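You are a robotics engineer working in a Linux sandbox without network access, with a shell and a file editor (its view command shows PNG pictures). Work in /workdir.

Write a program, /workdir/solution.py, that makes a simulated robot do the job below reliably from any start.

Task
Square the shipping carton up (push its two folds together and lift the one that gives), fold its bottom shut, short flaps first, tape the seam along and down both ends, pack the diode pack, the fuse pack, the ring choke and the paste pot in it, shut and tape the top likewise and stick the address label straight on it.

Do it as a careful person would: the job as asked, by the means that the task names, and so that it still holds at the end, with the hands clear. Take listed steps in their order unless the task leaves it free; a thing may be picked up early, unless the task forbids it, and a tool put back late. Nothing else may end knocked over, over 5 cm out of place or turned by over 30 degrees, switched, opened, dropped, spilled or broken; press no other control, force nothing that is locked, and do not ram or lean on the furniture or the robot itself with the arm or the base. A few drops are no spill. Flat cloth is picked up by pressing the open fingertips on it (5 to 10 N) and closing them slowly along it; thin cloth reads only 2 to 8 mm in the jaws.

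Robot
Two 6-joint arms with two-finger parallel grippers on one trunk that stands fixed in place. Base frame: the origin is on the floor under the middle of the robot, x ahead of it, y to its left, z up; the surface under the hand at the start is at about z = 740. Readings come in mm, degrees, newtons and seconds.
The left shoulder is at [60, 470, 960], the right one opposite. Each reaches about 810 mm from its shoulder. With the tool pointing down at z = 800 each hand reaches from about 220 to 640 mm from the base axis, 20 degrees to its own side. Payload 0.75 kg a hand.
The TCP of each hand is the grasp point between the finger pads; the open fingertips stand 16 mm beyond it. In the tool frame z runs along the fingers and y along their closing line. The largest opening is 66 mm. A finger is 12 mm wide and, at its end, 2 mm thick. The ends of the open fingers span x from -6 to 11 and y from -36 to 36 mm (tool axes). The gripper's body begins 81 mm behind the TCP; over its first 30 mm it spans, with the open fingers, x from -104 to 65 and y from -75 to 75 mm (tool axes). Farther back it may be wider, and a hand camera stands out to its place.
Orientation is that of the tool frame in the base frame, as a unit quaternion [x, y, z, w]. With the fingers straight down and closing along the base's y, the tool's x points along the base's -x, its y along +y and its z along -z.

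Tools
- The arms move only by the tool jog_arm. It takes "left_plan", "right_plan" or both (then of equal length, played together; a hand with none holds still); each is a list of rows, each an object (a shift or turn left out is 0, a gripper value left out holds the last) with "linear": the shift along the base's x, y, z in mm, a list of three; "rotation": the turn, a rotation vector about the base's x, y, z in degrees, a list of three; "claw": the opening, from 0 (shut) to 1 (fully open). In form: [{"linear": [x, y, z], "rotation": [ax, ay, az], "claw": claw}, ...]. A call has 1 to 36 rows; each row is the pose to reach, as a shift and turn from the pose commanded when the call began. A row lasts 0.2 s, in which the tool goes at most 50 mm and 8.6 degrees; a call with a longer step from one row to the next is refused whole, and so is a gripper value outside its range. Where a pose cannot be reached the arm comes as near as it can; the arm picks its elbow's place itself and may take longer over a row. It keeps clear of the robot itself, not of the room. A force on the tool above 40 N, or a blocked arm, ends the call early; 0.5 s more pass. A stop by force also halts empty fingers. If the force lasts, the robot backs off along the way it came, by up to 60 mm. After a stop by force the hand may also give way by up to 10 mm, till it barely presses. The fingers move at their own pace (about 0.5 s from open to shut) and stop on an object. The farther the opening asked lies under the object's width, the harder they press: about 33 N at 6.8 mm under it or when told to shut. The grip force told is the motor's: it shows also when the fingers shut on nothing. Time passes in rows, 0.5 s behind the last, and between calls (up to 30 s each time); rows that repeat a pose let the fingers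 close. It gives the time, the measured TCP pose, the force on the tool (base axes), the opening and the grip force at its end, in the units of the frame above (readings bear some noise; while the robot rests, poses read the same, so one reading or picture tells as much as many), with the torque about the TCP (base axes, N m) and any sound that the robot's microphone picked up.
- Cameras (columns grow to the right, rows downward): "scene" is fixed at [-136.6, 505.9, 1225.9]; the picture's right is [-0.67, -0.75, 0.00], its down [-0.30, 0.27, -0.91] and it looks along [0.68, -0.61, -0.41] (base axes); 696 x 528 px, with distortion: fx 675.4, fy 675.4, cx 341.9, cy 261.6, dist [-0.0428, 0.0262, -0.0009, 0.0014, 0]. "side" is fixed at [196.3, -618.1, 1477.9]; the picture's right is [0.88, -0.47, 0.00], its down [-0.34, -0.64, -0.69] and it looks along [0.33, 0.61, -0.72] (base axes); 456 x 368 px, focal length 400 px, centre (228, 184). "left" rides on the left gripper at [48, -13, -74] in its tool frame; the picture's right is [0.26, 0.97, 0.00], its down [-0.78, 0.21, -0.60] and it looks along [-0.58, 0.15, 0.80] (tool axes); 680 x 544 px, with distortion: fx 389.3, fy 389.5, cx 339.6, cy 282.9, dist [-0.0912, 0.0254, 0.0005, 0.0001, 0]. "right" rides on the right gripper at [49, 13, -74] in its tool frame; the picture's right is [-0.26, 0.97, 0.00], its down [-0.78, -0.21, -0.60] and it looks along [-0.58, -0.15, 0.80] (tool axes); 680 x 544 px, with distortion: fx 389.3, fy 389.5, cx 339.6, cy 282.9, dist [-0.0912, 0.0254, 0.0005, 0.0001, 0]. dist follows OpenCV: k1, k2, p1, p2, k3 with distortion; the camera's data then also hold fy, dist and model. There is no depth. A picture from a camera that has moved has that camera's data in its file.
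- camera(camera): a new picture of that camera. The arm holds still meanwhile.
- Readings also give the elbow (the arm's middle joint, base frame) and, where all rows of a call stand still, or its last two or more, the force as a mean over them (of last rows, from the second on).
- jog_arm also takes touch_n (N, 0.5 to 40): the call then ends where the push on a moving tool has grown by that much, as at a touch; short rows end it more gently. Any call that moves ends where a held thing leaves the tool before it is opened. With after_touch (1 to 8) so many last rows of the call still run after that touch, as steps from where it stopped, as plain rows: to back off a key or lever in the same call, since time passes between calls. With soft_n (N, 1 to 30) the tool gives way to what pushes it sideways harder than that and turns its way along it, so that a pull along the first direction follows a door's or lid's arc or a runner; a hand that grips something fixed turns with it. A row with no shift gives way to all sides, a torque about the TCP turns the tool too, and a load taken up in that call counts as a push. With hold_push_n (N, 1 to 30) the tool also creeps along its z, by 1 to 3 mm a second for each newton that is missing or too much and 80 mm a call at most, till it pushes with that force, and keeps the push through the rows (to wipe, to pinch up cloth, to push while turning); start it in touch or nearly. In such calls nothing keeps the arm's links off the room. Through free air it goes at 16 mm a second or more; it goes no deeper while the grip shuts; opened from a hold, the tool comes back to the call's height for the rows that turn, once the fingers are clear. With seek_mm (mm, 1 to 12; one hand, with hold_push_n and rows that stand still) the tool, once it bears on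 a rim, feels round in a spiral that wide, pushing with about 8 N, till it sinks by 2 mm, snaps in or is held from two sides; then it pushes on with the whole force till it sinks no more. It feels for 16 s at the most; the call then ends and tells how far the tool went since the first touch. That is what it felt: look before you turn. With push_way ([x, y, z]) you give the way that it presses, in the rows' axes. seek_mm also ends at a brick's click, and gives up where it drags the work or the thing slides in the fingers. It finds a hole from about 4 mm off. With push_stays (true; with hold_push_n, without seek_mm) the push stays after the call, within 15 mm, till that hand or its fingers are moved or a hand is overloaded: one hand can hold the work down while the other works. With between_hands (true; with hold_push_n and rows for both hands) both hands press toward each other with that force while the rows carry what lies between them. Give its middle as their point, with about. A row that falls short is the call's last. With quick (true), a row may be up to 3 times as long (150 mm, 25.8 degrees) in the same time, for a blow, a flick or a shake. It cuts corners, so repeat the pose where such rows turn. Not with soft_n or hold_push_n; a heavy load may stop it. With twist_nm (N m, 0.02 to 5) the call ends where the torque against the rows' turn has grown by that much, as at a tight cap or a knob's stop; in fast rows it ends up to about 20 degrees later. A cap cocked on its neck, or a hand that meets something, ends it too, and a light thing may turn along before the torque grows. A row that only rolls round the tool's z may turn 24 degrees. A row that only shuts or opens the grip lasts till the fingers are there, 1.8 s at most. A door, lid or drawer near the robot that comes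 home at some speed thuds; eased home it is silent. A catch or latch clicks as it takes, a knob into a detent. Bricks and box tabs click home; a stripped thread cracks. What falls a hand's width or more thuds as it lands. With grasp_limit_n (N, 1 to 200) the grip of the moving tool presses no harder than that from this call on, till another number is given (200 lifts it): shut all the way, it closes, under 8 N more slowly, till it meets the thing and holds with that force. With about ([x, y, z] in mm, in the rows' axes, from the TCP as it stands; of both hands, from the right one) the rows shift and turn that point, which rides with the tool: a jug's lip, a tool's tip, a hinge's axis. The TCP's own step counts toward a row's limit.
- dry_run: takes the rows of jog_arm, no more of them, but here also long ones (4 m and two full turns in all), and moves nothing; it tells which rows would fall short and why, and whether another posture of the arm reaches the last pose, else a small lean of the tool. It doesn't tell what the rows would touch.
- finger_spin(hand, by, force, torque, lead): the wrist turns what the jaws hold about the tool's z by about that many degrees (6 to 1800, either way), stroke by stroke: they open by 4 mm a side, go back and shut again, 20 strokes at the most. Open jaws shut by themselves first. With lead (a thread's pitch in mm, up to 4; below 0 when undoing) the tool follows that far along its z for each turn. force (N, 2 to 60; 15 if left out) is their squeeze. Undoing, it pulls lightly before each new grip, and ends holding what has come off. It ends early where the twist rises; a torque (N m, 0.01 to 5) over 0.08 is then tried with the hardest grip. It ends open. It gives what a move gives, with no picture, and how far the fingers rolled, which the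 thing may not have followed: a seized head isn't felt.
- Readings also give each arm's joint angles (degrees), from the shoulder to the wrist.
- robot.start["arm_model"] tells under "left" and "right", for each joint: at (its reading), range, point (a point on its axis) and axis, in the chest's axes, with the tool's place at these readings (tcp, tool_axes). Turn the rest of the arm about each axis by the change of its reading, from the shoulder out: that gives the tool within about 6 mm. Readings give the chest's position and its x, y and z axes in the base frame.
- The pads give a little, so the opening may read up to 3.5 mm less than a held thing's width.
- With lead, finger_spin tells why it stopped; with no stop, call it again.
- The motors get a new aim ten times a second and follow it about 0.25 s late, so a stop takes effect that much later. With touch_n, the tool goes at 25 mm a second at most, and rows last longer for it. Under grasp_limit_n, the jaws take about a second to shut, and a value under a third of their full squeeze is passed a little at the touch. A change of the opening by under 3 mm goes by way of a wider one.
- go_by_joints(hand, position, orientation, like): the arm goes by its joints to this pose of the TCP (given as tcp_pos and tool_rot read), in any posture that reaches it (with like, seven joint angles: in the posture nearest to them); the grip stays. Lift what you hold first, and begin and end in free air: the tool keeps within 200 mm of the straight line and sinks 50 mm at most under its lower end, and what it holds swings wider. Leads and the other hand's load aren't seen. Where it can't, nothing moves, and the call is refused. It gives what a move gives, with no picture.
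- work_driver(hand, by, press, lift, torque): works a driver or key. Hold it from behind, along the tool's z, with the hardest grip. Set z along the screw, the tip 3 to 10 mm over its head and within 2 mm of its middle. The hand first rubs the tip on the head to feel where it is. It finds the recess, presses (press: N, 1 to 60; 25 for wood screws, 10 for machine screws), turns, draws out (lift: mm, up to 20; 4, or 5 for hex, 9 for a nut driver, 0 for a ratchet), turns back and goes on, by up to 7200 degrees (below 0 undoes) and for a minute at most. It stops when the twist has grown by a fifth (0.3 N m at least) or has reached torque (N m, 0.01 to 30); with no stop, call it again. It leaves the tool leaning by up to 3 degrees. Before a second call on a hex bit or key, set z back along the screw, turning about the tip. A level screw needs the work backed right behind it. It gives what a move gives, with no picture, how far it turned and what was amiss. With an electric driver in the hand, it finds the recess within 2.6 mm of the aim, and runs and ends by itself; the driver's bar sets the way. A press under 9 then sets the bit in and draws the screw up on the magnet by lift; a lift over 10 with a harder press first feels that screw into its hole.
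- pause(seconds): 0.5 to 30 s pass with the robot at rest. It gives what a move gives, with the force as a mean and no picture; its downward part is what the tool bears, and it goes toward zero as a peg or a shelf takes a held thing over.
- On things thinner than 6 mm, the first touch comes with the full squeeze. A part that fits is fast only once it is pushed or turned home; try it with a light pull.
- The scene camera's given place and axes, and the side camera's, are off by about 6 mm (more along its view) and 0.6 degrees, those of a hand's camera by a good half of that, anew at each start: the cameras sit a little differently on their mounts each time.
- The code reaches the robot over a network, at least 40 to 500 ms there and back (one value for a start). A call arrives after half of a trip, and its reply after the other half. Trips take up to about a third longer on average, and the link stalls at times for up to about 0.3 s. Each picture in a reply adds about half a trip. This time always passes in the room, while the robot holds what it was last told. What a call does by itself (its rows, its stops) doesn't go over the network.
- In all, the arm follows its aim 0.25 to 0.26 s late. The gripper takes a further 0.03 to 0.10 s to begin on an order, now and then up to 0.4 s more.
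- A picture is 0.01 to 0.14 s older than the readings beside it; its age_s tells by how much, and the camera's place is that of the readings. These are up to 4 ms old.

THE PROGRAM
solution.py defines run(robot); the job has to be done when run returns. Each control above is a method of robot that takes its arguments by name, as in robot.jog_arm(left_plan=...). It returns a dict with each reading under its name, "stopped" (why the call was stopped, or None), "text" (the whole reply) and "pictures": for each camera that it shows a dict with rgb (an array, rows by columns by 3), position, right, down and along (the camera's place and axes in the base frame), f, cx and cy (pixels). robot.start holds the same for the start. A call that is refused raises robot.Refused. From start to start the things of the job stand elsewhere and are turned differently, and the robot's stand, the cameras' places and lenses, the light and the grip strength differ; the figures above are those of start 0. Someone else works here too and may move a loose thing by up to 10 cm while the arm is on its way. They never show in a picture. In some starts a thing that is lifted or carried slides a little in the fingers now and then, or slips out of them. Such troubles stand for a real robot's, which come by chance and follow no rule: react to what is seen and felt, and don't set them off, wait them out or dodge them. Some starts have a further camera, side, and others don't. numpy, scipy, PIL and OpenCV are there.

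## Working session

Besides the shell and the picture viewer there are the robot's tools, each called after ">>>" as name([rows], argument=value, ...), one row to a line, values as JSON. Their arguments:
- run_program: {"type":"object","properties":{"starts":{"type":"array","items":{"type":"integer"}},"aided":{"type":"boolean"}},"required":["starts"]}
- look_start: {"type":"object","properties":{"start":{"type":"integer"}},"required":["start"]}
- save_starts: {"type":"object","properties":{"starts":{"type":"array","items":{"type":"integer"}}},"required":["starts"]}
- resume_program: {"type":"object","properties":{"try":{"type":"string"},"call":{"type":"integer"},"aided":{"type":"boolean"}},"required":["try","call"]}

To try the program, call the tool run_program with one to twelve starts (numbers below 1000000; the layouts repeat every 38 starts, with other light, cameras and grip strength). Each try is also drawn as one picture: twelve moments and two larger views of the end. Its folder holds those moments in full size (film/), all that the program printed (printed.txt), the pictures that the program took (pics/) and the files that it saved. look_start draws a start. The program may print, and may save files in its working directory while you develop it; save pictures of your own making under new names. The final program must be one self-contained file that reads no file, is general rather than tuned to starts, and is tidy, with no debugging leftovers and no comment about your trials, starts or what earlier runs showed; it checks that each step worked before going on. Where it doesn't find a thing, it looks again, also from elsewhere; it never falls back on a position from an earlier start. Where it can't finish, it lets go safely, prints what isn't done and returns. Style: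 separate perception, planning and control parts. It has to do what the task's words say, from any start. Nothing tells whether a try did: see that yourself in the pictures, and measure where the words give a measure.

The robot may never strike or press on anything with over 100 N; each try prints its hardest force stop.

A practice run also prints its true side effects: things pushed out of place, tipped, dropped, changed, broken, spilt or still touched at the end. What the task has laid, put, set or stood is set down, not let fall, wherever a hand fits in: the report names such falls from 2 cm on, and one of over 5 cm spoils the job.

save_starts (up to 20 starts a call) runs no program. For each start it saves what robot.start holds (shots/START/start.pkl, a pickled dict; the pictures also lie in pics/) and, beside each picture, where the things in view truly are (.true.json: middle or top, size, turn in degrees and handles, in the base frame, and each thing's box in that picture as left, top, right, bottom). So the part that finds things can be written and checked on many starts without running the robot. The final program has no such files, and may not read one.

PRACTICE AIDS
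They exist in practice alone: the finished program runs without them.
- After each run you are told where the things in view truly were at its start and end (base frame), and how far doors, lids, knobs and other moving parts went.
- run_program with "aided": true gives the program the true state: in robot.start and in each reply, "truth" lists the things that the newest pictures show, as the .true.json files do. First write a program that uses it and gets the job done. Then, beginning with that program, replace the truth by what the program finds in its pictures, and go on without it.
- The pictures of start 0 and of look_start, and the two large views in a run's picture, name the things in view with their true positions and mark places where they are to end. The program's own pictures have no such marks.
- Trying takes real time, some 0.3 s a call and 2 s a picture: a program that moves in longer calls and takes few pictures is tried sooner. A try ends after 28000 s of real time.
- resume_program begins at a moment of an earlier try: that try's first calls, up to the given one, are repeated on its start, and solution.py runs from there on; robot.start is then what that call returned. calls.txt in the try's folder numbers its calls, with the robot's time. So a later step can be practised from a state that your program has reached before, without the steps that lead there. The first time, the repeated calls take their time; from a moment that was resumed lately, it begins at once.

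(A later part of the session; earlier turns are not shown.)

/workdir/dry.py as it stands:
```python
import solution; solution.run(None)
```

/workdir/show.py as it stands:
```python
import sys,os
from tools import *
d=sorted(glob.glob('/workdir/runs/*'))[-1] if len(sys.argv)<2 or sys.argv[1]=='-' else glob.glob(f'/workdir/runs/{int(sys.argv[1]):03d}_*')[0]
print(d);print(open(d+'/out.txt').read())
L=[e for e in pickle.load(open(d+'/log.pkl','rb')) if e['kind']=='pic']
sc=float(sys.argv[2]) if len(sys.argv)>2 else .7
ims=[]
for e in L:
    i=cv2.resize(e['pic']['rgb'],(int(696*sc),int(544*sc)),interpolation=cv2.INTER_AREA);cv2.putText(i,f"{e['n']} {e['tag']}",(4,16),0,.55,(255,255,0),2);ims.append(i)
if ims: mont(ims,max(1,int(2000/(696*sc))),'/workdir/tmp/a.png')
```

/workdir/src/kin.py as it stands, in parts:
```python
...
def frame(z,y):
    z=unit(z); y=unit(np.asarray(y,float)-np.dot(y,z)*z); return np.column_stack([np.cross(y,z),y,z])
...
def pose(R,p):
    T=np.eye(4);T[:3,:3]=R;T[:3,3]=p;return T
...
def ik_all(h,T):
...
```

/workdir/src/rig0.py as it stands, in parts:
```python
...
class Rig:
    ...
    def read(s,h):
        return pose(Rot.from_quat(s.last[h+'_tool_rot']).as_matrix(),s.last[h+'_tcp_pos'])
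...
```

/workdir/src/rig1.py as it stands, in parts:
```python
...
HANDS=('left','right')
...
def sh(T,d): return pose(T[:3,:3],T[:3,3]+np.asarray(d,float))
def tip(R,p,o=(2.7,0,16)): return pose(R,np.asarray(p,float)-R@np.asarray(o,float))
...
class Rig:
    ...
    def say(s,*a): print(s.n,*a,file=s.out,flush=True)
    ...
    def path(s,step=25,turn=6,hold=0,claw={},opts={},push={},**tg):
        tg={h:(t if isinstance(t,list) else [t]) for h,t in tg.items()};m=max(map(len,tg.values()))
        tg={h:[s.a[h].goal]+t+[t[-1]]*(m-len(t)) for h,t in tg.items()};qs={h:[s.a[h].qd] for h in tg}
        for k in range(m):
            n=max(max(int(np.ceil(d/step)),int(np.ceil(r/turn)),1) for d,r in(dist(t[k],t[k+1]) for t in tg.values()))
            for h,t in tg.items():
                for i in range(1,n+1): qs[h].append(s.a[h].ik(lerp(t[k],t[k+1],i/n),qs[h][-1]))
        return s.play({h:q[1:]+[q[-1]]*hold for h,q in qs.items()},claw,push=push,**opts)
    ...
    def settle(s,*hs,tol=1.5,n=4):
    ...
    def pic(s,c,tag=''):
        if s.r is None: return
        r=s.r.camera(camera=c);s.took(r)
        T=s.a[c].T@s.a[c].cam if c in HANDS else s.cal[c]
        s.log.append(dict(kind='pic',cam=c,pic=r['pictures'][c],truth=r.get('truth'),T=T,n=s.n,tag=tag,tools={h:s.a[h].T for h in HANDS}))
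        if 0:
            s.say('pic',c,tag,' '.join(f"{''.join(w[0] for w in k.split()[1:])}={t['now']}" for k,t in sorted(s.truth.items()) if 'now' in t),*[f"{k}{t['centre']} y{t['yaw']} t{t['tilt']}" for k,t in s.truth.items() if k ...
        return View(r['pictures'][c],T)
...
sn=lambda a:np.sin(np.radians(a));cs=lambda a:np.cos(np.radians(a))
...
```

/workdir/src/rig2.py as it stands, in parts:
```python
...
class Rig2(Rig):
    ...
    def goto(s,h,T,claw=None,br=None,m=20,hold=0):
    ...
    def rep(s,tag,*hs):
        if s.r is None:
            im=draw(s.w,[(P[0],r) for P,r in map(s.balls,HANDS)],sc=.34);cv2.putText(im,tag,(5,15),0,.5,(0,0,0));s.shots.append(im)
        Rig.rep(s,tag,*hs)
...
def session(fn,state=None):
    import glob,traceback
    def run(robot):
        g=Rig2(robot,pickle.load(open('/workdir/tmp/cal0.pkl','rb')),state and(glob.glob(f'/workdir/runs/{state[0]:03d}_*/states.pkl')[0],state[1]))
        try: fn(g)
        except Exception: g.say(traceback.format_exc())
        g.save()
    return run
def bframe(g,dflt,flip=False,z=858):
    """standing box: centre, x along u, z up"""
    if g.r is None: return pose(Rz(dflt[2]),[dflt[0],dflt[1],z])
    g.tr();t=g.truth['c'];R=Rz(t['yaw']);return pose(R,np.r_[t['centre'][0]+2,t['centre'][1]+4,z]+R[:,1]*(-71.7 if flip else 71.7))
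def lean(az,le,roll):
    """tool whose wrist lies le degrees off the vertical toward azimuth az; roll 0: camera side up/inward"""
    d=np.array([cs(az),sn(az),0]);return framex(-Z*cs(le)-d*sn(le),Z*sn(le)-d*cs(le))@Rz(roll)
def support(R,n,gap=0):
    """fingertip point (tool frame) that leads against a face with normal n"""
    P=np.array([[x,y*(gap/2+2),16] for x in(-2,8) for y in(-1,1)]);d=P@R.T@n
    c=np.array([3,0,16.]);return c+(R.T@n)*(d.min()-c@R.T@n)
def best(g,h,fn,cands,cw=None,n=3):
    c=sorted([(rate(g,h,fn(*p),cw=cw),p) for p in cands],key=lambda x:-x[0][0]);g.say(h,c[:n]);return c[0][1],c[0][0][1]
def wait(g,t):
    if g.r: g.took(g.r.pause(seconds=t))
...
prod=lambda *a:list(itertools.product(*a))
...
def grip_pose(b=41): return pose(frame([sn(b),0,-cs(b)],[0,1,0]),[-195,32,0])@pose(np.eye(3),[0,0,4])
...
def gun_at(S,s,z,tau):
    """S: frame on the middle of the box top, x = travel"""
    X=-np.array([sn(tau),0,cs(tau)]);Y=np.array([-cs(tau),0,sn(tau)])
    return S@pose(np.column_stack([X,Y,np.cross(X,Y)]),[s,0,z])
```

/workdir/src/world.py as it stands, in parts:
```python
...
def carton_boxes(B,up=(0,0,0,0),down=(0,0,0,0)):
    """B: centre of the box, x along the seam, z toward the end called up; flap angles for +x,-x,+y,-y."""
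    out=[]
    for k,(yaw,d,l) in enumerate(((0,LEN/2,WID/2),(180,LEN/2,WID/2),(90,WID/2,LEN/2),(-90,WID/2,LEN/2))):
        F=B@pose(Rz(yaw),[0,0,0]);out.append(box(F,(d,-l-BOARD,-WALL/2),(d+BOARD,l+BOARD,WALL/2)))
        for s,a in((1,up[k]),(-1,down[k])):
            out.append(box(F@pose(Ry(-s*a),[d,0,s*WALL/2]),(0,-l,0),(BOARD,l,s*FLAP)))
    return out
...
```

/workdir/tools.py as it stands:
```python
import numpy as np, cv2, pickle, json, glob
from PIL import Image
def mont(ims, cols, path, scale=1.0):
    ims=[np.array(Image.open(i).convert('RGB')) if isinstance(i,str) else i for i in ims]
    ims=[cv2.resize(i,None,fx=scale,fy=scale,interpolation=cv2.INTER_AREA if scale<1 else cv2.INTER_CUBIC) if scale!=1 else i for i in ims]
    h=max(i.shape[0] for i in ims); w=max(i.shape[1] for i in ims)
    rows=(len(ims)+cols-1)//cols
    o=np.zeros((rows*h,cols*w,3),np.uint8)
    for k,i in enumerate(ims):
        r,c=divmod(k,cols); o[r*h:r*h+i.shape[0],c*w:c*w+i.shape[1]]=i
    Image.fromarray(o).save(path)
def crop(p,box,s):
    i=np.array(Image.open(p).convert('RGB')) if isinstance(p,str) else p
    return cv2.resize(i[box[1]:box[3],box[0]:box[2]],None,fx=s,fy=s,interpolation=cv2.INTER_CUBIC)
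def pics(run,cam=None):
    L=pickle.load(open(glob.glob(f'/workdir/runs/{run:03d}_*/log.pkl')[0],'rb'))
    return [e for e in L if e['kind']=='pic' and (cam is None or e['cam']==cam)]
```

```bash
cd /workdir; cat > tmp/s.py <<'E'
import sys; sys.path.insert(0,'/workdir/src')
from rig2 import *
P=[(-135,-50,0),(-104,12,5),(0,12,35),(104,12,55),(116,-50,60),(130,-50,20)]
for b,az,top in((41,180,906),(41,150,906),(41,120,906),(41,180,840),(0,180,906)):
    H=grip_pose(b);S=pose(Rz(az),[420,-100,top]);print(b,az,top)
    for p in P:
        T=gun_at(S,*p)@H;print('  ',p,(T[:3,3]-200*T[:3,2]).round(),[q.round() for q in ik_all('right',T)])
E
python3 tmp/s.py
```

```text
41 180 906
   (-135, -50, 0) [ 587. -248. 1180.] []
   (-104, 12, 5) [ 528. -248. 1243.] [array([ 25.,  37.,  37.,  42.,  79., 115.]), array([  25.,   37.,   37., -138.,  -79.,  -65.])]
   (0, 12, 35) [ 261. -248. 1201.] [array([ 48., -10., 112.,  33.,  25.,  98.]), array([  48.,  -10.,  112., -147.,  -25.,  -82.])]
   (104, 12, 55) [  69. -248. 1130.] [array([  88.,  -20.,  136.,  -91.,   30., -138.]), array([ 88., -20., 136.,  89., -30.,  42.])]
   (116, -50, 60) [  40. -248. 1046.] [array([  95.,   -8.,  145., -115.,   44., -107.]), array([ 95.,  -8., 145.,  65., -44.,  73.])]
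   (130, -50, 20) [ 209. -248. 1171.] [array([ 56., -14., 123.,  34.,  25., 112.]), array([  56.,  -14.,  123., -146.,  -25.,  -68.])]
41 150 906
   (-135, -50, 0) [ 491. -312. 1180.] [array([ 20.,  21.,  77.,  40.,  49., 122.]), array([  20.,   21.,   77., -140.,  -49.,  -58.])]
   (-104, 12, 5) [ 439. -282. 1243.] [array([ 26.,  13.,  77.,  29.,  49., 133.]), array([  26.,   13.,   77., -151.,  -49.,  -47.])]
   (0, 12, 35) [ 208. -148. 1201.] [array([  65.,    0.,  101.,  -49.,   36., -162.]), array([ 65.,   0., 101., 131., -36.,  18.])]
   (104, 12, 55) [  42.  -53. 1130.] [array([  92.,   15.,   95.,  -75.,   63., -140.]), array([ 92.,  15.,  95., 105., -63.,  40.])]
   (116, -50, 60) [  17.  -38. 1046.] [array([  96.,   25.,   97.,  -82.,   66., -129.]), array([ 96.,  25.,  97.,  98., -66.,  51.])]
   (130, -50, 20) [ 164. -123. 1171.] [array([  73.,    3.,  104.,  -45.,   34., -147.]), array([ 73.,   3., 104., 135., -34.,  33.])]
41 120 906
   (-135, -50, 0) [ 375. -319. 1180.] [array([ 26.,   0., 105.,   8.,  26., 170.]), array([  26.,    0.,  105., -172.,  -26.,  -10.])]
   (-104, 12, 5) [ 346. -267. 1243.] [array([  35.,   -2.,   95.,  -12.,   38., -171.]), array([ 35.,  -2.,  95., 168., -38.,   9.])]
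   (0, 12, 35) [ 212.  -36. 1201.] [array([  71.,   20.,   73.,  -56.,   69., -142.]), array([ 71.,  20.,  73., 124., -69.,  38.])]
   (104, 12, 55) [ 117.  130. 1130.] []
   (116, -50, 60) [ 102.  155. 1046.] []
   (130, -50, 20) [ 187.    8. 1171.] [array([  75.,   29.,   66.,  -50.,   65., -130.]), array([ 75.,  29.,  66., 130., -65.,  50.])]
41 180 840
   (-135, -50, 0) [ 587. -248. 1114.] [array([ 23.,  52.,  36.,  46.,  75., 107.]), array([  23.,   52.,   36., -134.,  -75.,  -73.])]
   (-104, 12, 5) [ 528. -248. 1177.] [array([ 25.,  34.,  55.,  45.,  68., 104.]), array([  25.,   34.,   55., -135.,  -68.,  -76.])]
   (0, 12, 35) [ 261. -248. 1135.] [array([ 48.,  -6., 121.,  59.,  15.,  70.]), array([  48.,   -6.,  121., -121.,  -15., -110.])]
   (104, 12, 55) [  69. -248. 1064.] [array([  88.,  -11.,  143., -116.,   34., -108.]), array([ 88., -11., 143.,  64., -34.,  72.])]
   (116, -50, 60) [  40. -248.  980.] [array([  95.,    7.,  148., -128.,   53.,  -87.]), array([ 95.,   7., 148.,  52., -53.,  93.])]
   (130, -50, 20) [ 209. -248. 1105.] [array([ 56.,  -9., 131.,  63.,  15.,  81.]), array([  56.,   -9.,  131., -117.,  -15.,  -99.])]
0 180 906
   (-135, -50, 0) [ 587. -296. 1051.] [array([18., 48., 55., 94., 72., 77.]), array([  18.,   48.,   55.,  -86.,  -72., -103.])]
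   (-104, 12, 5) [ 539. -296. 1115.] [array([20., 34., 68., 94., 70., 72.]), array([  20.,   34.,   68.,  -86.,  -70., -108.])]
   (0, 12, 35) [ 334. -296. 1096.] [array([ 32.,   2., 120., 109.,  63.,  18.]), array([  32.,    2.,  120.,  -71.,  -63., -162.])]
   (104, 12, 55) [ 175. -296. 1056.] [array([ 57., -12., 147., 137.,  53., -26.]), array([ 57., -12., 147., -43., -53., 154.])]
   (116, -50, 60) [ 151. -296.  981.] [array([ 62.,   3., 153., 150.,  69., -49.]), array([ 62.,   3., 153., -30., -69., 131.])]
   (130, -50, 20) [ 253. -296. 1050.] [array([ 42.,  -2., 137., 122.,  62.,  17.]), array([  42.,   -2.,  137.,  -58.,  -62., -163.])]
```

```bash
cd /workdir; cat > solution.py <<'E'
import sys; sys.path.insert(0,'/workdir/src')
from rig2 import *
def job(g):
    B=bframe(g,(422,-93,-90));g.w['carton']=carton_boxes(B,(73,73,0,0));g.gapc=dict(left=0,right=30)
    g.goto('left',tip(lean(90,35,0),[380,130,1020]))
    Bs=[pose(Rz(a),B[:3,3]+(np.array([432,-86,858])-B[:3,3])*(a+90)/90) for a in range(-90,1,10)];Bs[0]=B
    pin=lambda b,le,ro,d=0:b@pose(frame([-sn(le),0,-cs(le)],[0,ro,0]),[0,-71.7,100+d])
    p,br=best(g,'right',lambda le,ro:[pin(B,le,ro,50)]+[pin(b,le,ro) for b in Bs],prod((-20,0,20),(1,-1)),[carton_boxes(b,(73,73,0,0)) for b in [B]+Bs])
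    g.goto('right',pin(B,*p,50),claw=.45,br=br);g.path(right=pin(B,*p),step=12);g.settle('right');g.path(right=pin(B,*p),claw=dict(right=0),hold=3);g.rep('pinch','right')
    g.w['carton']=[];g.path(right=[pin(b,*p,1) for b in Bs],turn=4);g.rep('turned','right');g.path(right=g.R.goal,claw=dict(right=.4),hold=3);g.path(right=pin(Bs[-1],*p,60));g.rep('free','right')
    B=bframe(g,(432,-86,0));g.gapc=dict(left=0,right=0);g.w['carton']=carton_boxes(B,(73,73,0,0))
    def at(h,th,R,d=0,r=50):
        n=-B[:3,1]*SIGN[h];m=n*cs(th)+Z*sn(th)
        return tip(R,B[:3,3]+n*70+Z*45.5+(Z*cs(th)-n*sn(th))*r+m*(3.5+d),support(R,m))
    ths=[0,30,60,90,100];cw=[carton_boxes(B,(73,73,t,t)) for t in ths];R={}
    for h in HANDS:
        s=SIGN[h];p,br=best(g,h,lambda az,le,ro:[at(h,t,lean(-90*s+az,le,ro)) for t in ths],prod((-30,0,30),(35,45),range(-180,180,30)),cw)
        R[h]=lean(-90*s+p[0],*p[1:]);g.goto(h,at(h,0,R[h],20),claw=0,br=br)
    g.settle(*HANDS);g.rep('by');g.w['carton']=[];t0=0
    g.path(**{h:at(h,0,R[h]) for h in HANDS},step=6)
    N=lambda h,t:-(-B[:3,1]*SIGN[h]*cs(t)+Z*sn(t))
    for t1,f in((15,3),(30,4),(60,5),(90,6),(105,8)):
        g.path(**{h:[at(h,t,R[h]) for t in np.arange(t0+7.5,t1+1,7.5)] for h in HANDS},push={h:N(h,t1)*f for h in HANDS});g.rep(str(t1));t0=t1
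    g.pic('scene');wait(g,15);g.rep('held')
    g.path(**{h:[at(h,t,R[h]) for t in np.arange(90,40,-7.5)] for h in HANDS},push={h:Z*0 for h in HANDS});g.rep('off')
    g.path(**{h:sh(g.a[h].goal,-R[h][:,2]*70) for h in HANDS},step=8);g.rep('off');g.pic('side');g.pic('scene')
run=session(job,(27,123))
E
python3 dry.py
```

```text
123 right [((34, 1, 'lim'), (0, -1)), ((33, 1, 'lim'), (0, 1)), ((18, 1, 'lim'), (20, 1))]
123 settle 0 [array([0., 0.])]
123 pinch [ 52.  25.  75.  -3.  82. -38.]
123 turned [  40.   27.   71.   -3.   84. -141.]
123 free [  40.   26.   61.   -3.   95. -141.]
123 left [((29, 1, 'lim'), (30, 35, -180)), ((29, 1, 'lim'), (30, 35, -150)), ((29, 1, 'sing'), (30, 35, -120))]
123 right [((42, 1, 'sing'), (0, 35, -90)), ((42, 1, 'sing'), (0, 35, -60)), ((42, 1, 'sing'), (0, 35, -30))]
123 settle 0 [array([0., 0.]), array([0., 0.])]
123 by [ 49.  25.  80.  10.  39. -15.] [24. 14. 97. 35. 61.  6.]
123 15 [ 52.  30.  71.   8.  42. -11.] [28. 17. 93. 34. 60. 11.]
123 30 [53. 33. 67.  7. 43. -9.] [30. 18. 92. 34. 59. 12.]
123 60 [54. 37. 63.  6. 43. -7.] [32. 21. 91. 34. 56. 13.]
123 90 [55. 40. 62.  5. 41. -7.] [33. 23. 92. 35. 53. 11.]
123 105 [55. 41. 63.  6. 39. -7.] [33. 25. 93. 36. 52.  9.]
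123 held [55. 41. 63.  6. 39. -7.] [33. 25. 93. 36. 52.  9.]
123 off [54. 35. 64.  6. 43. -8.] [31. 19. 91. 34. 58. 13.]
123 off [53. 25. 71.  6. 47. -8.] [26. 13. 90. 32. 67. 14.]
```

>>> resume_program(try="027_start0", call=123, aided=true)

```text
start 0: the program ran to its end; ended at 410 s after 29 calls; force stops 2, the hardest at 42 N; side effects: none; picture: runs/028_start0/film.png
truly, at the start (base frame, mm): shipping carton middle [476.0, -103.0, 742.0], turned -80.0 degrees; diode pack middle [593.0, 246.0, 759.0], turned -83.0 degrees; shipping carton inside top [437.0, -110.0, 813.0], turned -80.0 degrees; fuse pack middle [604.0, 150.0, 760.0], turned -83.0 degrees; ring choke middle [517.0, 240.0, 756.0], turned -83.0 degrees; paste pot middle [528.0, 146.0, 760.0], turned -83.0 degrees; address label middle [344.0, 214.0, 815.0], turned -93.0 degrees; label feeder middle [370.0, 213.0, 777.0], turned -93.0 degrees; shipping carton left bottom flap middle [395.0, -87.0, 748.0], turned to 0.0 degrees (shut 90.0, open 0.0); shipping carton front bottom flap middle [396.0, -117.0, 742.0], turned to 0.0 degrees (shut 90.0, open 0.0); shipping carton left wall middle [471.0, -74.0, 748.0], turned to 2.0 degrees (shut 90.0, open 0.0); shipping carton back bottom flap middle [419.0, -255.0, 751.0], turned to 0.0 degrees (shut 90.0, open 0.0); goods tray middle [560.0, 200.0, 746.0], turned -83.0 degrees; shipping carton left top flap middle [548.0, -61.0, 748.0], turned to 0.0 degrees (shut 90.0, open 0.0); shipping carton right bottom flap middle [428.0, -284.0, 744.0], turned to -0.0 degrees (shut 90.0, open 0.0); shipping carton back wall middle [499.0, -241.0, 751.0], turned to 178.0 degrees (shut 90.0, open 0.0)
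truly, at the end (base frame, mm): shipping carton middle [450.0, -156.0, 856.0], turned -10.0 degrees; diode pack middle [593.0, 246.0, 759.0], turned -83.0 degrees; fuse pack middle [604.0, 150.0, 760.0], turned -83.0 degrees; ring choke middle [517.0, 240.0, 756.0], turned -83.0 degrees; paste pot middle [528.0, 146.0, 760.0], turned -83.0 degrees; address label middle [344.0, 214.0, 815.0], turned -93.0 degrees; shipping carton back bottom flap middle [479.0, -16.0, 938.0], turned to 1.5 degrees (shut 90.0, open 0.0); shipping carton front bottom flap middle [450.0, -155.0, 938.0], turned to 1.5 degrees (shut 90.0, open 0.0); shipping carton back wall middle [479.0, -16.0, 856.0], turned to 92.1 degrees (shut 90.0, open 0.0); shipping carton left bottom flap middle [398.0, -75.0, 909.0], turned to 72.8 degrees (shut 90.0, open 0.0); shipping carton right bottom flap middle [531.0, -96.0, 909.0], turned to 73.0 degrees (shut 90.0, open 0.0); shipping carton left wall middle [364.0, -68.0, 856.0], turned to 87.9 degrees (shut 90.0, open 0.0); shipping carton right wall middle [565.0, -103.0, 856.0], turned to 87.9 degrees (shut 90.0, open 0.0); shipping carton back top flap middle [479.0, -16.0, 775.0], turned to 1.4 degrees (shut 90.0, open 0.0); shipping carton front top flap middle [450.0, -156.0, 775.0], turned to 0.3 degrees (shut 90.0, open 0.0); shipping carton left top flap middle [364.0, -68.0, 779.0], turned to 0.0 degrees (shut 90.0, open 0.0)
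truly, parts that move: shipping carton left bottom flap turns from 90 (shut) to 0 (open) degrees: 0 at the start, 0 to 122.9 on the way, 72.8 at the end; shipping carton front bottom flap turns from 90 (shut) to 0 (open) degrees: 0 at the start, -0.1 to 10.6 on the way, 1.5 at the end; shipping carton left wall turns from 90 (shut) to 0 (open) degrees: 2 at the start, 2 to 89.9 on the way, 87.9 at the end; shipping carton back bottom flap turns from 90 (shut) to 0 (open) degrees: 0 at the start, 0 to 10.3 on the way, 1.5 at the end; shipping carton left top flap turns from 90 (shut) to 0 (open) degrees: 0 at the start, 0 to 0 on the way, 0 at the end; shipping carton right bottom flap turns from 90 (shut) to 0 (open) degrees: -0 at the start, -0 to 123 on the way, 73 at the end; shipping carton back wall turns from 90 (shut) to 0 (open) degrees: 178 at the start, 90.1 to 178 on the way, 92.1 at the end; shipping carton right wall turns from 90 (shut) to 0 (open) degrees: 87.7 at the start, 86.9 to 89.9 on the way, 87.9 at the end
```

```bash
cd /workdir; python3 show.py - .7
```

```text
/workdir/runs/028_start0
124 right [((34, 1, 'lim'), (0, -1)), ((33, 1, 'lim'), (0, 1)), ((18, 1, 'lim'), (20, 1))]
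126 joints right [-0.   0.1  0.   0.7 -0.2 -0.7] 1.5 t: 342.0
132 settle 3 [array([0.4, 0.2])]
133 pinch | r e[-1  0  0] F[-6 -8  0] gap2 lbf=72.8 lw=87.3 rbf=73.0 c[345.0, -95.0, 857.0]y-90.0t90
134 turned | r e[-1 -1 -1] F[-10  -8   0] gap2 lbf=72.8 lw=87.1 rbf=73.0 c[427.0, -166.0, 856.0]y-2.0t90
136 free | r e[ 0 -1 -3] F[-2 -1 -4] gap26 lbf=72.8 lw=87.1 rbf=73.0 c[427.0, -166.0, 856.0]y-2.0t90
136 left [((29, 1, 'lim'), (30, 35, -90)), ((29, 1, 'sing'), (30, 35, 30)), ((29, 1, 'lim'), (30, 35, 60))]
138 right [((42, 1, 'sing'), (0, 35, -180)), ((42, 1, 'sing'), (0, 35, -60)), ((41, 1, 'sing'), (0, 35, -90))]
140 settle 1 [array([0.9, 0.4]), array([1.3, 0.3])]
140 by | l e[-1  0  1] F[-4  6  0] gap0 | r e[ 0  0 -1] F[0 1 1] gap0 btf=0.9 lbf=72.8 lw=87.1 rbf=73.0 c[427.0, -166.0, 856.0]y-2.0t90
142 15 | l e[ 6  6 -2] F[-8 15  0] gap0 | r e[ 4 -5  0] F[-6 -8  1] gap0 bbf=8.4 btf=0.8 fbf=9.9 lbf=73.1 lw=89.9 rbf=73.0 c[432.0, -169.0, 856.0]y-2.0t90
143 30 | l e[21 20 -1] F[-10  25   2] gap0 | r e[ 13 -16   4] F[-10 -17   8] gap0 bbf=10.1 btf=0.9 fbf=10.2 lbf=73.1 lw=89.9 rbf=73.1 c[442.0, -167.0, 856.0]y-3.0t90
144 60 | l e[54 47  0] F[-10  32   6] gap0 | r e[ 28 -32  19] F[-16 -27  23] gap0 bbf=10.3 btf=1.9 fbf=10.6 ftf=-1.7 lbf=73.3 lw=89.9 rbf=73.3 c[457.0, -162.0, 856.0]y-5.0t90
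145 !! ['stopped in row 2 (right hand): the force on the tool passed its limit at 40 N (the readings are from after the stop); the commanded pose is now the measured one']
145 90 | l e[0 0 0] F[ 2 -1 -2] gap0 | r e[0 0 0] F[ 0 -3 -1] gap0 bbf=5.2 btf=1.3 fbf=5.7 ftf=-1.2 lbf=72.9 lw=89.5 rbf=73.1 c[458.0, -160.0, 856.0]y-6.0t90
146 !! ['stopped in row 5 (right hand): the force on the tool passed its limit at 42 N (the readings are from after the stop); the commanded pose is now the measured one']
146 105 | l e[0 0 0] F[-4  5 -1] gap0 | r e[0 0 0] F[ 0 -2 -3] gap0 bbf=4.9 btf=3.0 fbf=3.4 ftf=-0.8 lbf=72.8 lw=89.8 rbf=73.1 c[459.0, -158.0, 856.0]y-7.0t90
148 held | l e[1 0 2] F[ 0  3 -2] gap0 | r e[0 0 2] F[ 0  0 -1] gap0 bbf=4.5 btf=1.5 fbf=3.2 ftf=-0.8 lbf=72.8 lw=88.4 rbf=73.0 c[459.0, -157.0, 856.0]y-6.0t89
149 !! ['stopped in row 6 (left hand): the arm was blocked; the commanded pose is now the measured one']
149 off | l e[0 0 0] F[2 0 2] gap0 | r e[0 0 0] F[-1 -2  0] gap0 bbf=4.5 btf=1.4 fbf=1.9 lbf=72.8 lw=89.2 rbf=73.0 c[450.0, -151.0, 856.0]y-13.0t88
150 off | l e[-4 -4 -9] F[ 11 -11  -2] gap0 | r e[ 0  1 -3] F[ 1  2 -6] gap0 bbf=1.5 btf=1.4 fbf=1.5 lbf=72.8 lw=87.9 rbf=73.0 c[450.0, -156.0, 856.0]y-10.0t90
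```

View /workdir/tmp/a.png

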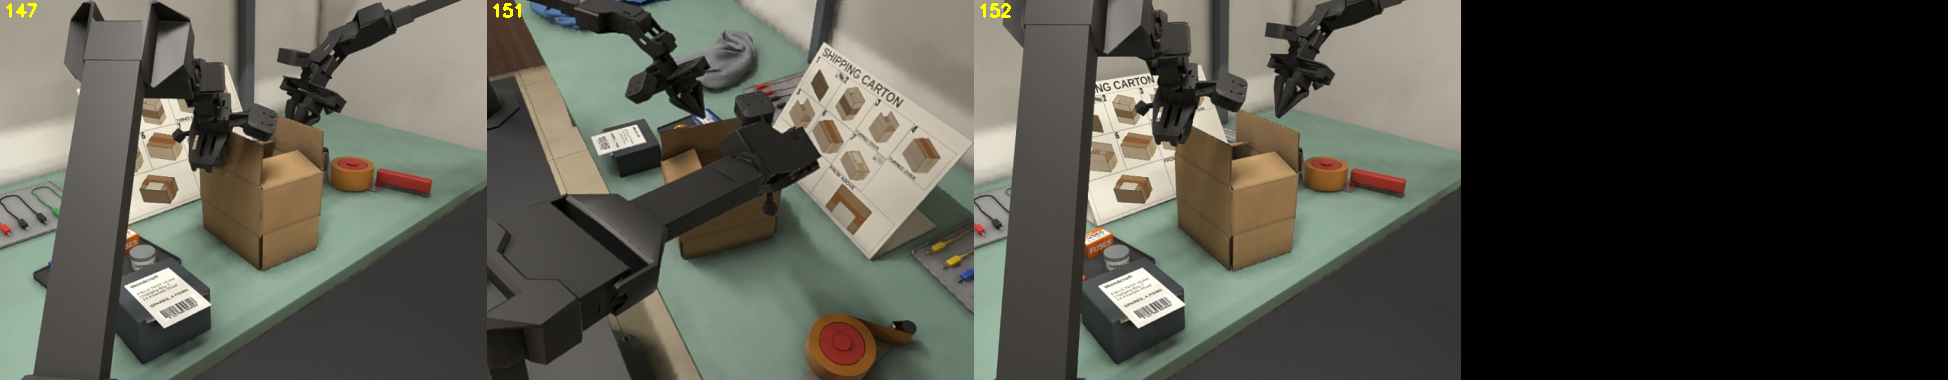

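```bash
cd /workdir
cat > solution.py <<'E'
import sys; sys.path.insert(0,'/workdir/src')
from rig2 import *
def job(g):
    B=bframe(g,(431,-90,-2));g.gapc=dict(left=0,right=46);g.w['carton']=carton_boxes(B,(73,73,0,0))
    def at(h,th,R,d=0,r=50):
        n=-B[:3,1]*SIGN[h];m=n*cs(th)+Z*sn(th)
        return tip(R,B[:3,3]+n*70+Z*45.5+(Z*cs(th)-n*sn(th))*r+m*(3.5+d),support(R,m))
    N=lambda h,t:-(-B[:3,1]*SIGN[h]*cs(t)+Z*sn(t))
    sp=lambda z,le=12,ro=0:B@tip(lean(-90,le,ro),[0,-20-(z-30)*sn(le)*(z>50),z])
    p,br=best(g,'right',lambda le,ro:[sp(z,le,ro) for z in(130,47,26)],prod((8,12,16),(0,180)))
    g.goto('right',sp(130,*p),claw=46/66,br=br);g.path(right=sp(47,*p),step=12);g.settle('right');g.rep('in','right');g.pic('right')
    ths=[0,30,60,90];cw=[carton_boxes(B,(90,90,t,0)) for t in ths];RL=lean(110,40,0)
    g.goto('left',at('left',0,RL,20),claw=0,br=1);g.settle('left');g.w['carton']=[]
    g.path(right=g.R.goal,claw=dict(right=56/66),hold=3);g.rep('spread','right');g.say(g.R.grip)
    g.path(right=sp(37,*p),step=3);g.rep('half','right');g.say(g.R.grip)
    g.path(right=sp(26,*p),step=3,claw=dict(right=52/66));g.rep('flat','right');g.say(g.R.grip);g.pic('right')
    g.path(left=at('left',0,RL),step=6);t0=0
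    for t1,f in((30,3),(60,4),(90,6),(97.5,8)):
        g.path(left=[at('left',t,RL) for t in np.arange(t0+7.5,t1+1,7.5)],push=dict(left=N('left',t1)*f));g.rep(str(t1));t0=t1
        if g.r and g.truth['c back bottom flap']['now']<t1-25: return
    g.pic('scene')
    g.path(right=g.R.goal,claw=dict(right=30/66),hold=2);g.path(right=sp(140,*p));g.rep('out')
    g.w['carton']=carton_boxes(B,(90,90,90,0));RR=lean(-90,35,0)
    g.goto('right',at('right',0,RR,20),claw=0);g.settle('right');g.w['carton']=[];g.path(right=at('right',0,RR),step=6);t0=0
    for t1,f in((30,3),(60,4),(90,6),(97.5,8)):
        g.path(right=[at('right',t,RR) for t in np.arange(t0+7.5,t1+1,7.5)],push=dict(right=N('right',t1)*f));g.rep(str(t1));t0=t1
    g.pic('scene');wait(g,15);g.rep('held');R=dict(left=RL,right=RR)
    g.path(**{h:[at(h,t,R[h]) for t in np.arange(90,40,-7.5)] for h in HANDS},push={h:Z*0 for h in HANDS});g.rep('off')
    g.path(**{h:sh(g.a[h].goal,-R[h][:,2]*70) for h in HANDS},step=8);g.rep('off');g.pic('side');g.pic('scene')
run=session(job,(28,136))
E
python3 dry.py
```

```text
136 right [((15, 1, 'carton'), (8, 0)), ((8, 1, 'carton'), (12, 0)), ((3, -1, 'carton'), (16, 180))]
136 settle 0 [array([0., 0.])]
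136 in [ 42.  30.  74.   3.  73. 131.]
136 settle 0 [array([0., 0.])]
136 spread [ 42.  30.  74.   3.  73. 131.]
136 0.0
136 half [ 42.  31.  75.   3.  71. 131.]
136 0.0
136 flat [ 42.  31.  76.   3.  69. 131.]
136 0.0
136 30 [ 50.  31.  73.  21.  38. 149.] [ 42.  31.  76.   3.  69. 131.]
136 60 [ 52.  36.  69.  20.  37. 151.] [ 42.  31.  76.   3.  69. 131.]
136 90 [ 52.  38.  68.  20.  34. 151.] [ 42.  31.  76.   3.  69. 131.]
136   near left arm.body:12@0/1
136 97.5 [ 52.  39.  69.  21.  34. 151.] [ 42.  31.  76.   3.  69. 131.]
136   near right arm.body:12@0/3
136   near right arm.body:10@0/5
136 out [ 52.  39.  69.  21.  34. 151.] [ 40.  26.  63.   3.  88. 131.]
136 settle 0 [array([0., 0.])]
136 30 [ 52.  39.  69.  21.  34. 151.] [ 29.  16.  94.  34.  59. 101.]
136 60 [ 52.  39.  69.  21.  34. 151.] [ 31.  20.  93.  34.  56. 102.]
136 90 [ 52.  39.  69.  21.  34. 151.] [ 32.  22.  94.  36.  53. 100.]
136 97.5 [ 52.  39.  69.  21.  34. 151.] [32. 23. 94. 36. 52. 99.]
136 held [ 52.  39.  69.  21.  34. 151.] [32. 23. 94. 36. 52. 99.]
136 off [ 51.  34.  70.  20.  37. 151.] [ 30.  18.  94.  34.  57. 102.]
136 off [ 49.  23.  78.  21.  41. 150.] [ 26.  11.  92.  32.  67. 103.]
```

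```bash
cd /workdir; sed -i 's/RL=lean(110,40,0)/RL=lean(100,47,0)/' solution.py; python3 dry.py | grep -E "near|WARN|Error"
```

```text
(no output)
```

>>> resume_program(try="028_start0", call=136, aided=true)

```text
start 0: the program ran to its end; ended at 390 s after 13 calls; force stops 0; side effects: parcel back bottom is still touched; parcel left bottom is still touched; parcel right bottom is still touched; picture: runs/029_start0/film.png
truly, at the start (base frame, mm): shipping carton middle [476.0, -103.0, 742.0], turned -80.0 degrees; diode pack middle [593.0, 246.0, 759.0], turned -83.0 degrees; shipping carton inside top [437.0, -110.0, 813.0], turned -80.0 degrees; fuse pack middle [604.0, 150.0, 760.0], turned -83.0 degrees; ring choke middle [517.0, 240.0, 756.0], turned -83.0 degrees; paste pot middle [528.0, 146.0, 760.0], turned -83.0 degrees; address label middle [344.0, 214.0, 815.0], turned -93.0 degrees; label feeder middle [370.0, 213.0, 777.0], turned -93.0 degrees; shipping carton left bottom flap middle [395.0, -87.0, 748.0], turned to 0.0 degrees (shut 90.0, open 0.0); shipping carton front bottom flap middle [396.0, -117.0, 742.0], turned to 0.0 degrees (shut 90.0, open 0.0); shipping carton left wall middle [471.0, -74.0, 748.0], turned to 2.0 degrees (shut 90.0, open 0.0); shipping carton back bottom flap middle [419.0, -255.0, 751.0], turned to 0.0 degrees (shut 90.0, open 0.0); goods tray middle [560.0, 200.0, 746.0], turned -83.0 degrees; shipping carton left top flap middle [548.0, -61.0, 748.0], turned to 0.0 degrees (shut 90.0, open 0.0); shipping carton right bottom flap middle [428.0, -284.0, 744.0], turned to -0.0 degrees (shut 90.0, open 0.0); shipping carton back wall middle [499.0, -241.0, 751.0], turned to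 178.0 degrees (shut 90.0, open 0.0)
truly, at the end (base frame, mm): shipping carton middle [446.0, -184.0, 855.0], turned 0.0 degrees; diode pack middle [593.0, 246.0, 759.0], turned -83.0 degrees; shipping carton inside top [446.0, -112.0, 895.0], turned 0.0 degrees; fuse pack middle [604.0, 150.0, 760.0], turned -83.0 degrees; ring choke middle [517.0, 240.0, 756.0], turned -83.0 degrees; paste pot middle [528.0, 146.0, 760.0], turned -83.0 degrees; address label middle [344.0, 214.0, 815.0], turned -93.0 degrees; shipping carton back bottom flap middle [445.0, -56.0, 934.0], turned to 25.9 degrees (shut 90.0, open 0.0); shipping carton front bottom flap middle [446.0, -184.0, 937.0], turned to -0.3 degrees (shut 90.0, open 0.0); shipping carton right bottom flap middle [512.0, -112.0, 902.0], turned to 82.5 degrees (shut 90.0, open 0.0); shipping carton left bottom flap middle [379.0, -112.0, 902.0], turned to 83.2 degrees (shut 90.0, open 0.0); shipping carton back wall middle [445.0, -40.0, 856.0], turned to 89.9 degrees (shut 90.0, open 0.0); shipping carton right wall middle [548.0, -111.0, 856.0], turned to 90.1 degrees (shut 90.0, open 0.0); shipping carton left wall middle [344.0, -112.0, 856.0], turned to 90.0 degrees (shut 90.0, open 0.0); shipping carton front top flap middle [446.0, -177.0, 775.0], turned to 10.2 degrees (shut 90.0, open 0.0); shipping carton right top flap middle [548.0, -111.0, 778.0], turned to -0.0 degrees (shut 90.0, open 0.0)
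truly, parts that move: shipping carton left bottom flap turns from 90 (shut) to 0 (open) degrees: 0 at the start, 0 to 83.2 on the way, 83.2 at the end; shipping carton front bottom flap turns from 90 (shut) to 0 (open) degrees: 0 at the start, -0.3 to 0.6 on the way, -0.3 at the end; shipping carton left wall turns from 90 (shut) to 0 (open) degrees: 2 at the start, 2 to 90 on the way, 90 at the end; shipping carton back bottom flap turns from 90 (shut) to 0 (open) degrees: 0 at the start, -0.2 to 25.9 on the way, 25.9 at the end; shipping carton left top flap turns from 90 (shut) to 0 (open) degrees: 0 at the start, 0 to 0 on the way, -0 at the end; shipping carton right bottom flap turns from 90 (shut) to 0 (open) degrees: -0 at the start, -0 to 82.5 on the way, 82.5 at the end; shipping carton back wall turns from 90 (shut) to 0 (open) degrees: 178 at the start, 89.9 to 178 on the way, 89.9 at the end; shipping carton right wall turns from 90 (shut) to 0 (open) degrees: 87.4 at the start, 87.1 to 90.1 on the way, 90.1 at the end
```

```bash
cd /workdir; python3 show.py - .55
```

```text
/workdir/runs/029_start0
136 right [((15, 1, 'carton'), (8, 0)), ((8, 1, 'carton'), (12, 0)), ((3, -1, 'carton'), (16, 180))]
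139 settle 0 [array([0.9, 0.1])]
139 in | r e[ 0  0 -1] F[1 1 4] gap46 lbf=72.8 lw=87.1 rbf=73.0 c[427.0, -164.0, 856.0]y-1.0t90
142 settle 1 [array([0.4, 0.5])]
143 spread | r e[0 1 2] F[ 0  0 10] gap52 ftf=-0.5 lbf=69.5 lw=87.2 rbf=68.8 c[425.0, -163.0, 856.0]y-1.0t90
143 0.1
144 half | r e[ 1  4 10] F[ 2  3 15] gap50 btf=3.7 ftf=-2.7 lbf=72.0 lw=87.1 rbf=70.6 c[426.0, -160.0, 856.0]y-1.0t90
144 0.0
145 flat | r e[ 0  4 10] F[ 1  1 14] gap44 btf=3.8 ftf=-2.8 lbf=81.4 lw=87.1 rbf=80.1 c[426.0, -160.0, 856.0]y-1.0t90
145 0.0
148 30 | l e[6 8 3] F[-10  17   4] gap0 | r e[ 12 -10   8] F[-1 -6 11] gap44 bbf=14.5 ftf=4.9 lbf=82.3 lw=89.0 rbf=81.2 c[438.0, -174.0, 856.0]y-1.0t90
149 60 | l e[10  7 15] F[-10  19  12] gap0 | r e[ 19 -20   7] F[ 0 -9 10] gap43 bbf=25.9 ftf=10.2 lbf=83.2 lw=90.0 rbf=82.5 c[446.0, -184.0, 855.0]y0.0t90
```

View /workdir/tmp/a.png

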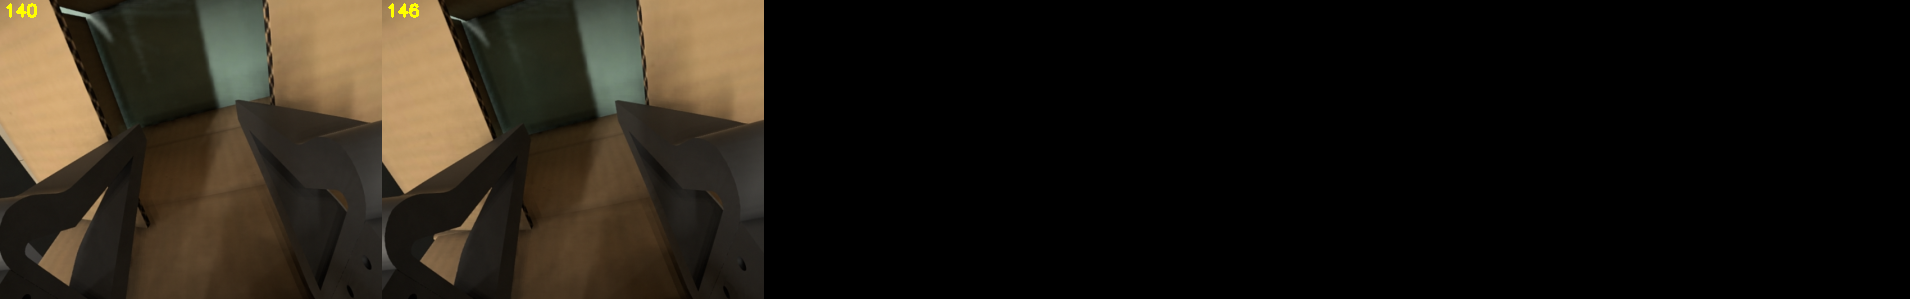

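```bash
cd /workdir; python3 - <<'E'
s=open('solution.py').read()
s=s.replace("""g.path(right=g.R.goal,claw=dict(right=56/66),hold=3)""","""g.path(right=g.R.goal,claw=dict(right=53/66),hold=3)""")
s=s.replace("""g.path(right=sp(37,*p),step=3);""","""g.path(right=sp(37,*p),step=3,push=dict(right=-Z*7));""")
s=s.replace("""g.path(right=sp(26,*p),step=3,claw=dict(right=52/66));g.rep('flat','right');g.say(g.R.grip);g.pic('right')""","""g.path(right=sp(22,*p),step=3,claw=dict(right=48/66),push=dict(right=-Z*4));g.rep('flat','right');g.say(g.R.grip)""").replace(";g.pic('right')","")
s=s.replace("""push=dict(left=N('left',t1)*f));g.rep""","""right=g.R.goal,push=dict(left=N('left',t1)*f,right=-Z*3+B[:3,1]*f*cs(t1)));g.rep""")
s=s.replace("g.path(right=g.R.goal,claw=dict(right=30/66),hold=2)","g.path(right=g.R.goal,claw=dict(right=30/66),hold=2,push=dict(right=Z*0))")
open('solution.py','w').write(s)
E
python3 dry.py | grep -E "near|WARN|Error"
```

```text
(no output)
```

>>> resume_program(try="028_start0", call=136, aided=true)

```text
start 0: the program ran to its end; ended at 430 s after 31 calls; force stops 0; side effects: none; picture: runs/030_start0/film.png
truly, at the start (base frame, mm): shipping carton middle [476.0, -103.0, 742.0], turned -80.0 degrees; diode pack middle [593.0, 246.0, 759.0], turned -83.0 degrees; shipping carton inside top [437.0, -110.0, 813.0], turned -80.0 degrees; fuse pack middle [604.0, 150.0, 760.0], turned -83.0 degrees; ring choke middle [517.0, 240.0, 756.0], turned -83.0 degrees; paste pot middle [528.0, 146.0, 760.0], turned -83.0 degrees; address label middle [344.0, 214.0, 815.0], turned -93.0 degrees; label feeder middle [370.0, 213.0, 777.0], turned -93.0 degrees; shipping carton left bottom flap middle [395.0, -87.0,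 748.0], turned to 0.0 degrees (shut 90.0, open 0.0); shipping carton front bottom flap middle [396.0, -117.0, 742.0], turned to 0.0 degrees (shut 90.0, open 0.0); shipping carton left wall middle [471.0, -74.0, 748.0], turned to 2.0 degrees (shut 90.0, open 0.0); shipping carton back bottom flap middle [419.0, -255.0, 751.0], turned to 0.0 degrees (shut 90.0, open 0.0); goods tray middle [560.0, 200.0, 746.0], turned -83.0 degrees; shipping carton left top flap middle [548.0, -61.0, 748.0], turned to 0.0 degrees (shut 90.0, open 0.0); shipping carton right bottom flap middle [428.0, -284.0, 744.0], turned to -0.0 degrees (shut 90.0, open 0.0); shipping carton back wall middle [499.0, -241.0, 751.0], turned to 178.0 degrees (shut 90.0, open 0.0)
truly, at the end (base frame, mm): shipping carton middle [426.0, -149.0, 856.0], turned -3.0 degrees; diode pack middle [593.0, 246.0, 759.0], turned -83.0 degrees; fuse pack middle [604.0, 150.0, 760.0], turned -83.0 degrees; ring choke middle [517.0, 240.0, 756.0], turned -83.0 degrees; paste pot middle [528.0, 146.0, 760.0], turned -83.0 degrees; address label middle [344.0, 214.0, 815.0], turned -93.0 degrees; shipping carton back bottom flap middle [438.0, -34.0, 923.0], turned to 53.0 degrees (shut 90.0, open 0.0); shipping carton front bottom flap middle [427.0, -123.0, 927.0], turned to 46.1 degrees (shut 90.0, open 0.0); shipping carton left bottom flap middle [367.0, -75.0, 899.0], turned to 88.5 degrees (shut 90.0, open 0.0); shipping carton back wall middle [440.0, -6.0, 856.0], turned to 92.8 degrees (shut 90.0, open 0.0); shipping carton right bottom flap middle [499.0, -79.0, 899.0], turned to 88.7 degrees (shut 90.0, open 0.0); shipping carton left wall middle [331.0, -72.0, 856.0], turned to 87.2 degrees (shut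 90.0, open 0.0); shipping carton right wall middle [535.0, -82.0, 856.0], turned to 87.2 degrees (shut 90.0, open 0.0); shipping carton back top flap middle [440.0, -11.0, 775.0], turned to 7.8 degrees (shut 90.0, open 0.0); shipping carton front top flap middle [426.0, -148.0, 775.0], turned to 1.4 degrees (shut 90.0, open 0.0); shipping carton left top flap middle [331.0, -72.0, 779.0], turned to 0.0 degrees (shut 90.0, open 0.0)
truly, parts that move: shipping carton left bottom flap turns from 90 (shut) to 0 (open) degrees: 0 at the start, 0 to 95 on the way, 88.5 at the end; shipping carton front bottom flap turns from 90 (shut) to 0 (open) degrees: 0 at the start, -0.4 to 79.5 on the way, 46.1 at the end; shipping carton left wall turns from 90 (shut) to 0 (open) degrees: 2 at the start, 2 to 87.3 on the way, 87.2 at the end; shipping carton back bottom flap turns from 90 (shut) to 0 (open) degrees: 0 at the start, -0.2 to 90.5 on the way, 53 at the end; shipping carton left top flap turns from 90 (shut) to 0 (open) degrees: 0 at the start, 0 to 0 on the way, 0 at the end; shipping carton right bottom flap turns from 90 (shut) to 0 (open) degrees: -0 at the start, -0 to 94.9 on the way, 88.7 at the end; shipping carton back wall turns from 90 (shut) to 0 (open) degrees: 178 at the start, 92.7 to 178 on the way, 92.8 at the end; shipping carton front top flap turns from 90 (shut) to 0 (open) degrees: 0.3 at the start, -1.2 to 3.5 on the way, 1.4 at the end
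```

```bash
cd /workdir; python3 show.py - .7
```

```text
/workdir/runs/030_start0
136 right [((15, 1, 'carton'), (8, 0)), ((8, 1, 'carton'), (12, 0)), ((3, -1, 'carton'), (16, 180))]
139 settle 0 [array([0.6, 0.3])]
139 in | r e[ 0 -1  0] F[0 1 4] gap46 btf=0.9 lbf=72.8 lw=87.1 rbf=73.0 c[427.0, -164.0, 856.0]y-1.0t90
143 settle 3 [array([1. , 0.2])]
144 spread | r e[ 0  0 -1] F[4 4 8] gap50 btf=1.3 lbf=72.3 lw=87.1 rbf=72.1 c[426.0, -164.0, 856.0]y-1.0t90
144 0.1
145 half | r e[0 2 4] F[ 2  2 15] gap47 btf=2.3 ftf=-1.2 lbf=76.4 lw=87.1 rbf=75.7 c[426.0, -162.0, 856.0]y-1.0t90
145 0.1
146 flat | r e[-1  0 -3] F[4 3 7] gap42 btf=1.4 ftf=-0.6 lbf=94.1 lw=87.2 rbf=94.1 c[425.0, -163.0, 856.0]y-2.0t90
146 0.1
148 30 | l e[1 4 2] F[-9 15  2] gap0 | r e[ 2 -4 -4] F[5 0 8] gap42 bbf=25.0 btf=0.9 ftf=2.7 lbf=94.8 lw=87.2 rbf=94.8 c[426.0, -167.0, 856.0]y-3.0t90
149 60 | l e[1 4 4] F[-9 14  5] gap0 | r e[ 2 -4 -4] F[ 0 -4  6] gap42 bbf=51.7 btf=0.9 ftf=3.2 lbf=94.9 lw=87.2 rbf=94.8 c[426.0, -168.0, 856.0]y-3.0t90
150 90 | l e[1 3 3] F[-8 12  5] gap0 | r e[ 2 -4 -4] F[7 5 9] gap42 bbf=83.6 btf=0.8 ftf=3.4 lbf=94.9 lw=87.2 rbf=94.9 c[426.0, -168.0, 856.0]y-3.0t90
151 97.5 | l e[1 3 5] F[ 3 -3 10] gap0 | r e[ 2 -4 -4] F[-4 -4  2] gap42 bbf=90.5 btf=0.8 ftf=3.5 lbf=95.0 lw=87.2 rbf=94.9 c[426.0, -168.0, 856.0]y-3.0t90
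154 out | l e[1 2 5] F[ 4 -3 10] gap0 | r e[-1  2 -2] F[ 1  2 -4] gap30 bbf=90.4 btf=0.9 ftf=3.3 lbf=90.7 lw=87.2 rbf=92.8 c[426.0, -168.0, 856.0]y-3.0t90
156 settle 1 [array([1.2, 0.2])]
158 30 | l e[1 2 4] F[ 1 -1  8] gap0 | r e[ 2 -1 -2] F[-8 -7  0] gap0 bbf=90.3 btf=14.3 fbf=5.3 lbf=90.0 lw=87.2 rbf=90.0 c[427.0, -147.0, 859.0]y-3.0t92
159 60 | l e[1 4 2] F[0 0 9] gap0 | r e[ 5 -4  5] F[ -7 -10   8] gap0 bbf=90.3 btf=19.2 fbf=25.2 lbf=90.0 lw=87.3 rbf=90.0 c[428.0, -142.0, 856.0]y-3.0t92
160 90 | l e[1 4 2] F[ 1 -1  8] gap0 | r e[ 5  1 12] F[ 4  1 16] gap0 bbf=90.3 btf=19.2 fbf=55.0 lbf=90.0 lw=87.3 rbf=90.0 c[428.0, -142.0, 856.0]y-3.0t92
161 97.5 | l e[0 3 3] F[-1  1 10] gap0 | r e[4 0 9] F[ 4  3 13] gap0 bbf=90.3 btf=16.8 fbf=76.6 ftf=2.4 lbf=90.0 lw=87.3 rbf=90.0 c[428.0, -146.0, 856.0]y-3.0t91
163 held | l e[0 3 3] F[1 1 8] gap0 | r e[4 0 8] F[ 3  1 14] gap0 bbf=90.3 btf=16.3 fbf=79.5 ftf=2.7 lbf=90.0 lw=87.3 rbf=90.0 c[427.0, -146.0, 856.0]y-3.0t91
164 off | l e[-4  0 -1] F[ 11 -13  -3] gap0 | r e[ 0 -1 -1] F[ 9  6 -2] gap0 bbf=57.9 btf=8.1 fbf=46.1 ftf=1.4 lbf=88.5 lw=87.2 rbf=88.8 c[426.0, -148.0, 856.0]y-3.0t90
165 off | l e[-3  1 -1] F[ 10 -10  -2] gap0 | r e[ 0 -1  1] F[ 1  2 -6] gap0 bbf=53.0 btf=7.8 fbf=46.1 ftf=1.4 lbf=88.5 lw=87.2 rbf=88.7 c[426.0, -149.0, 856.0]y-3.0t90
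```

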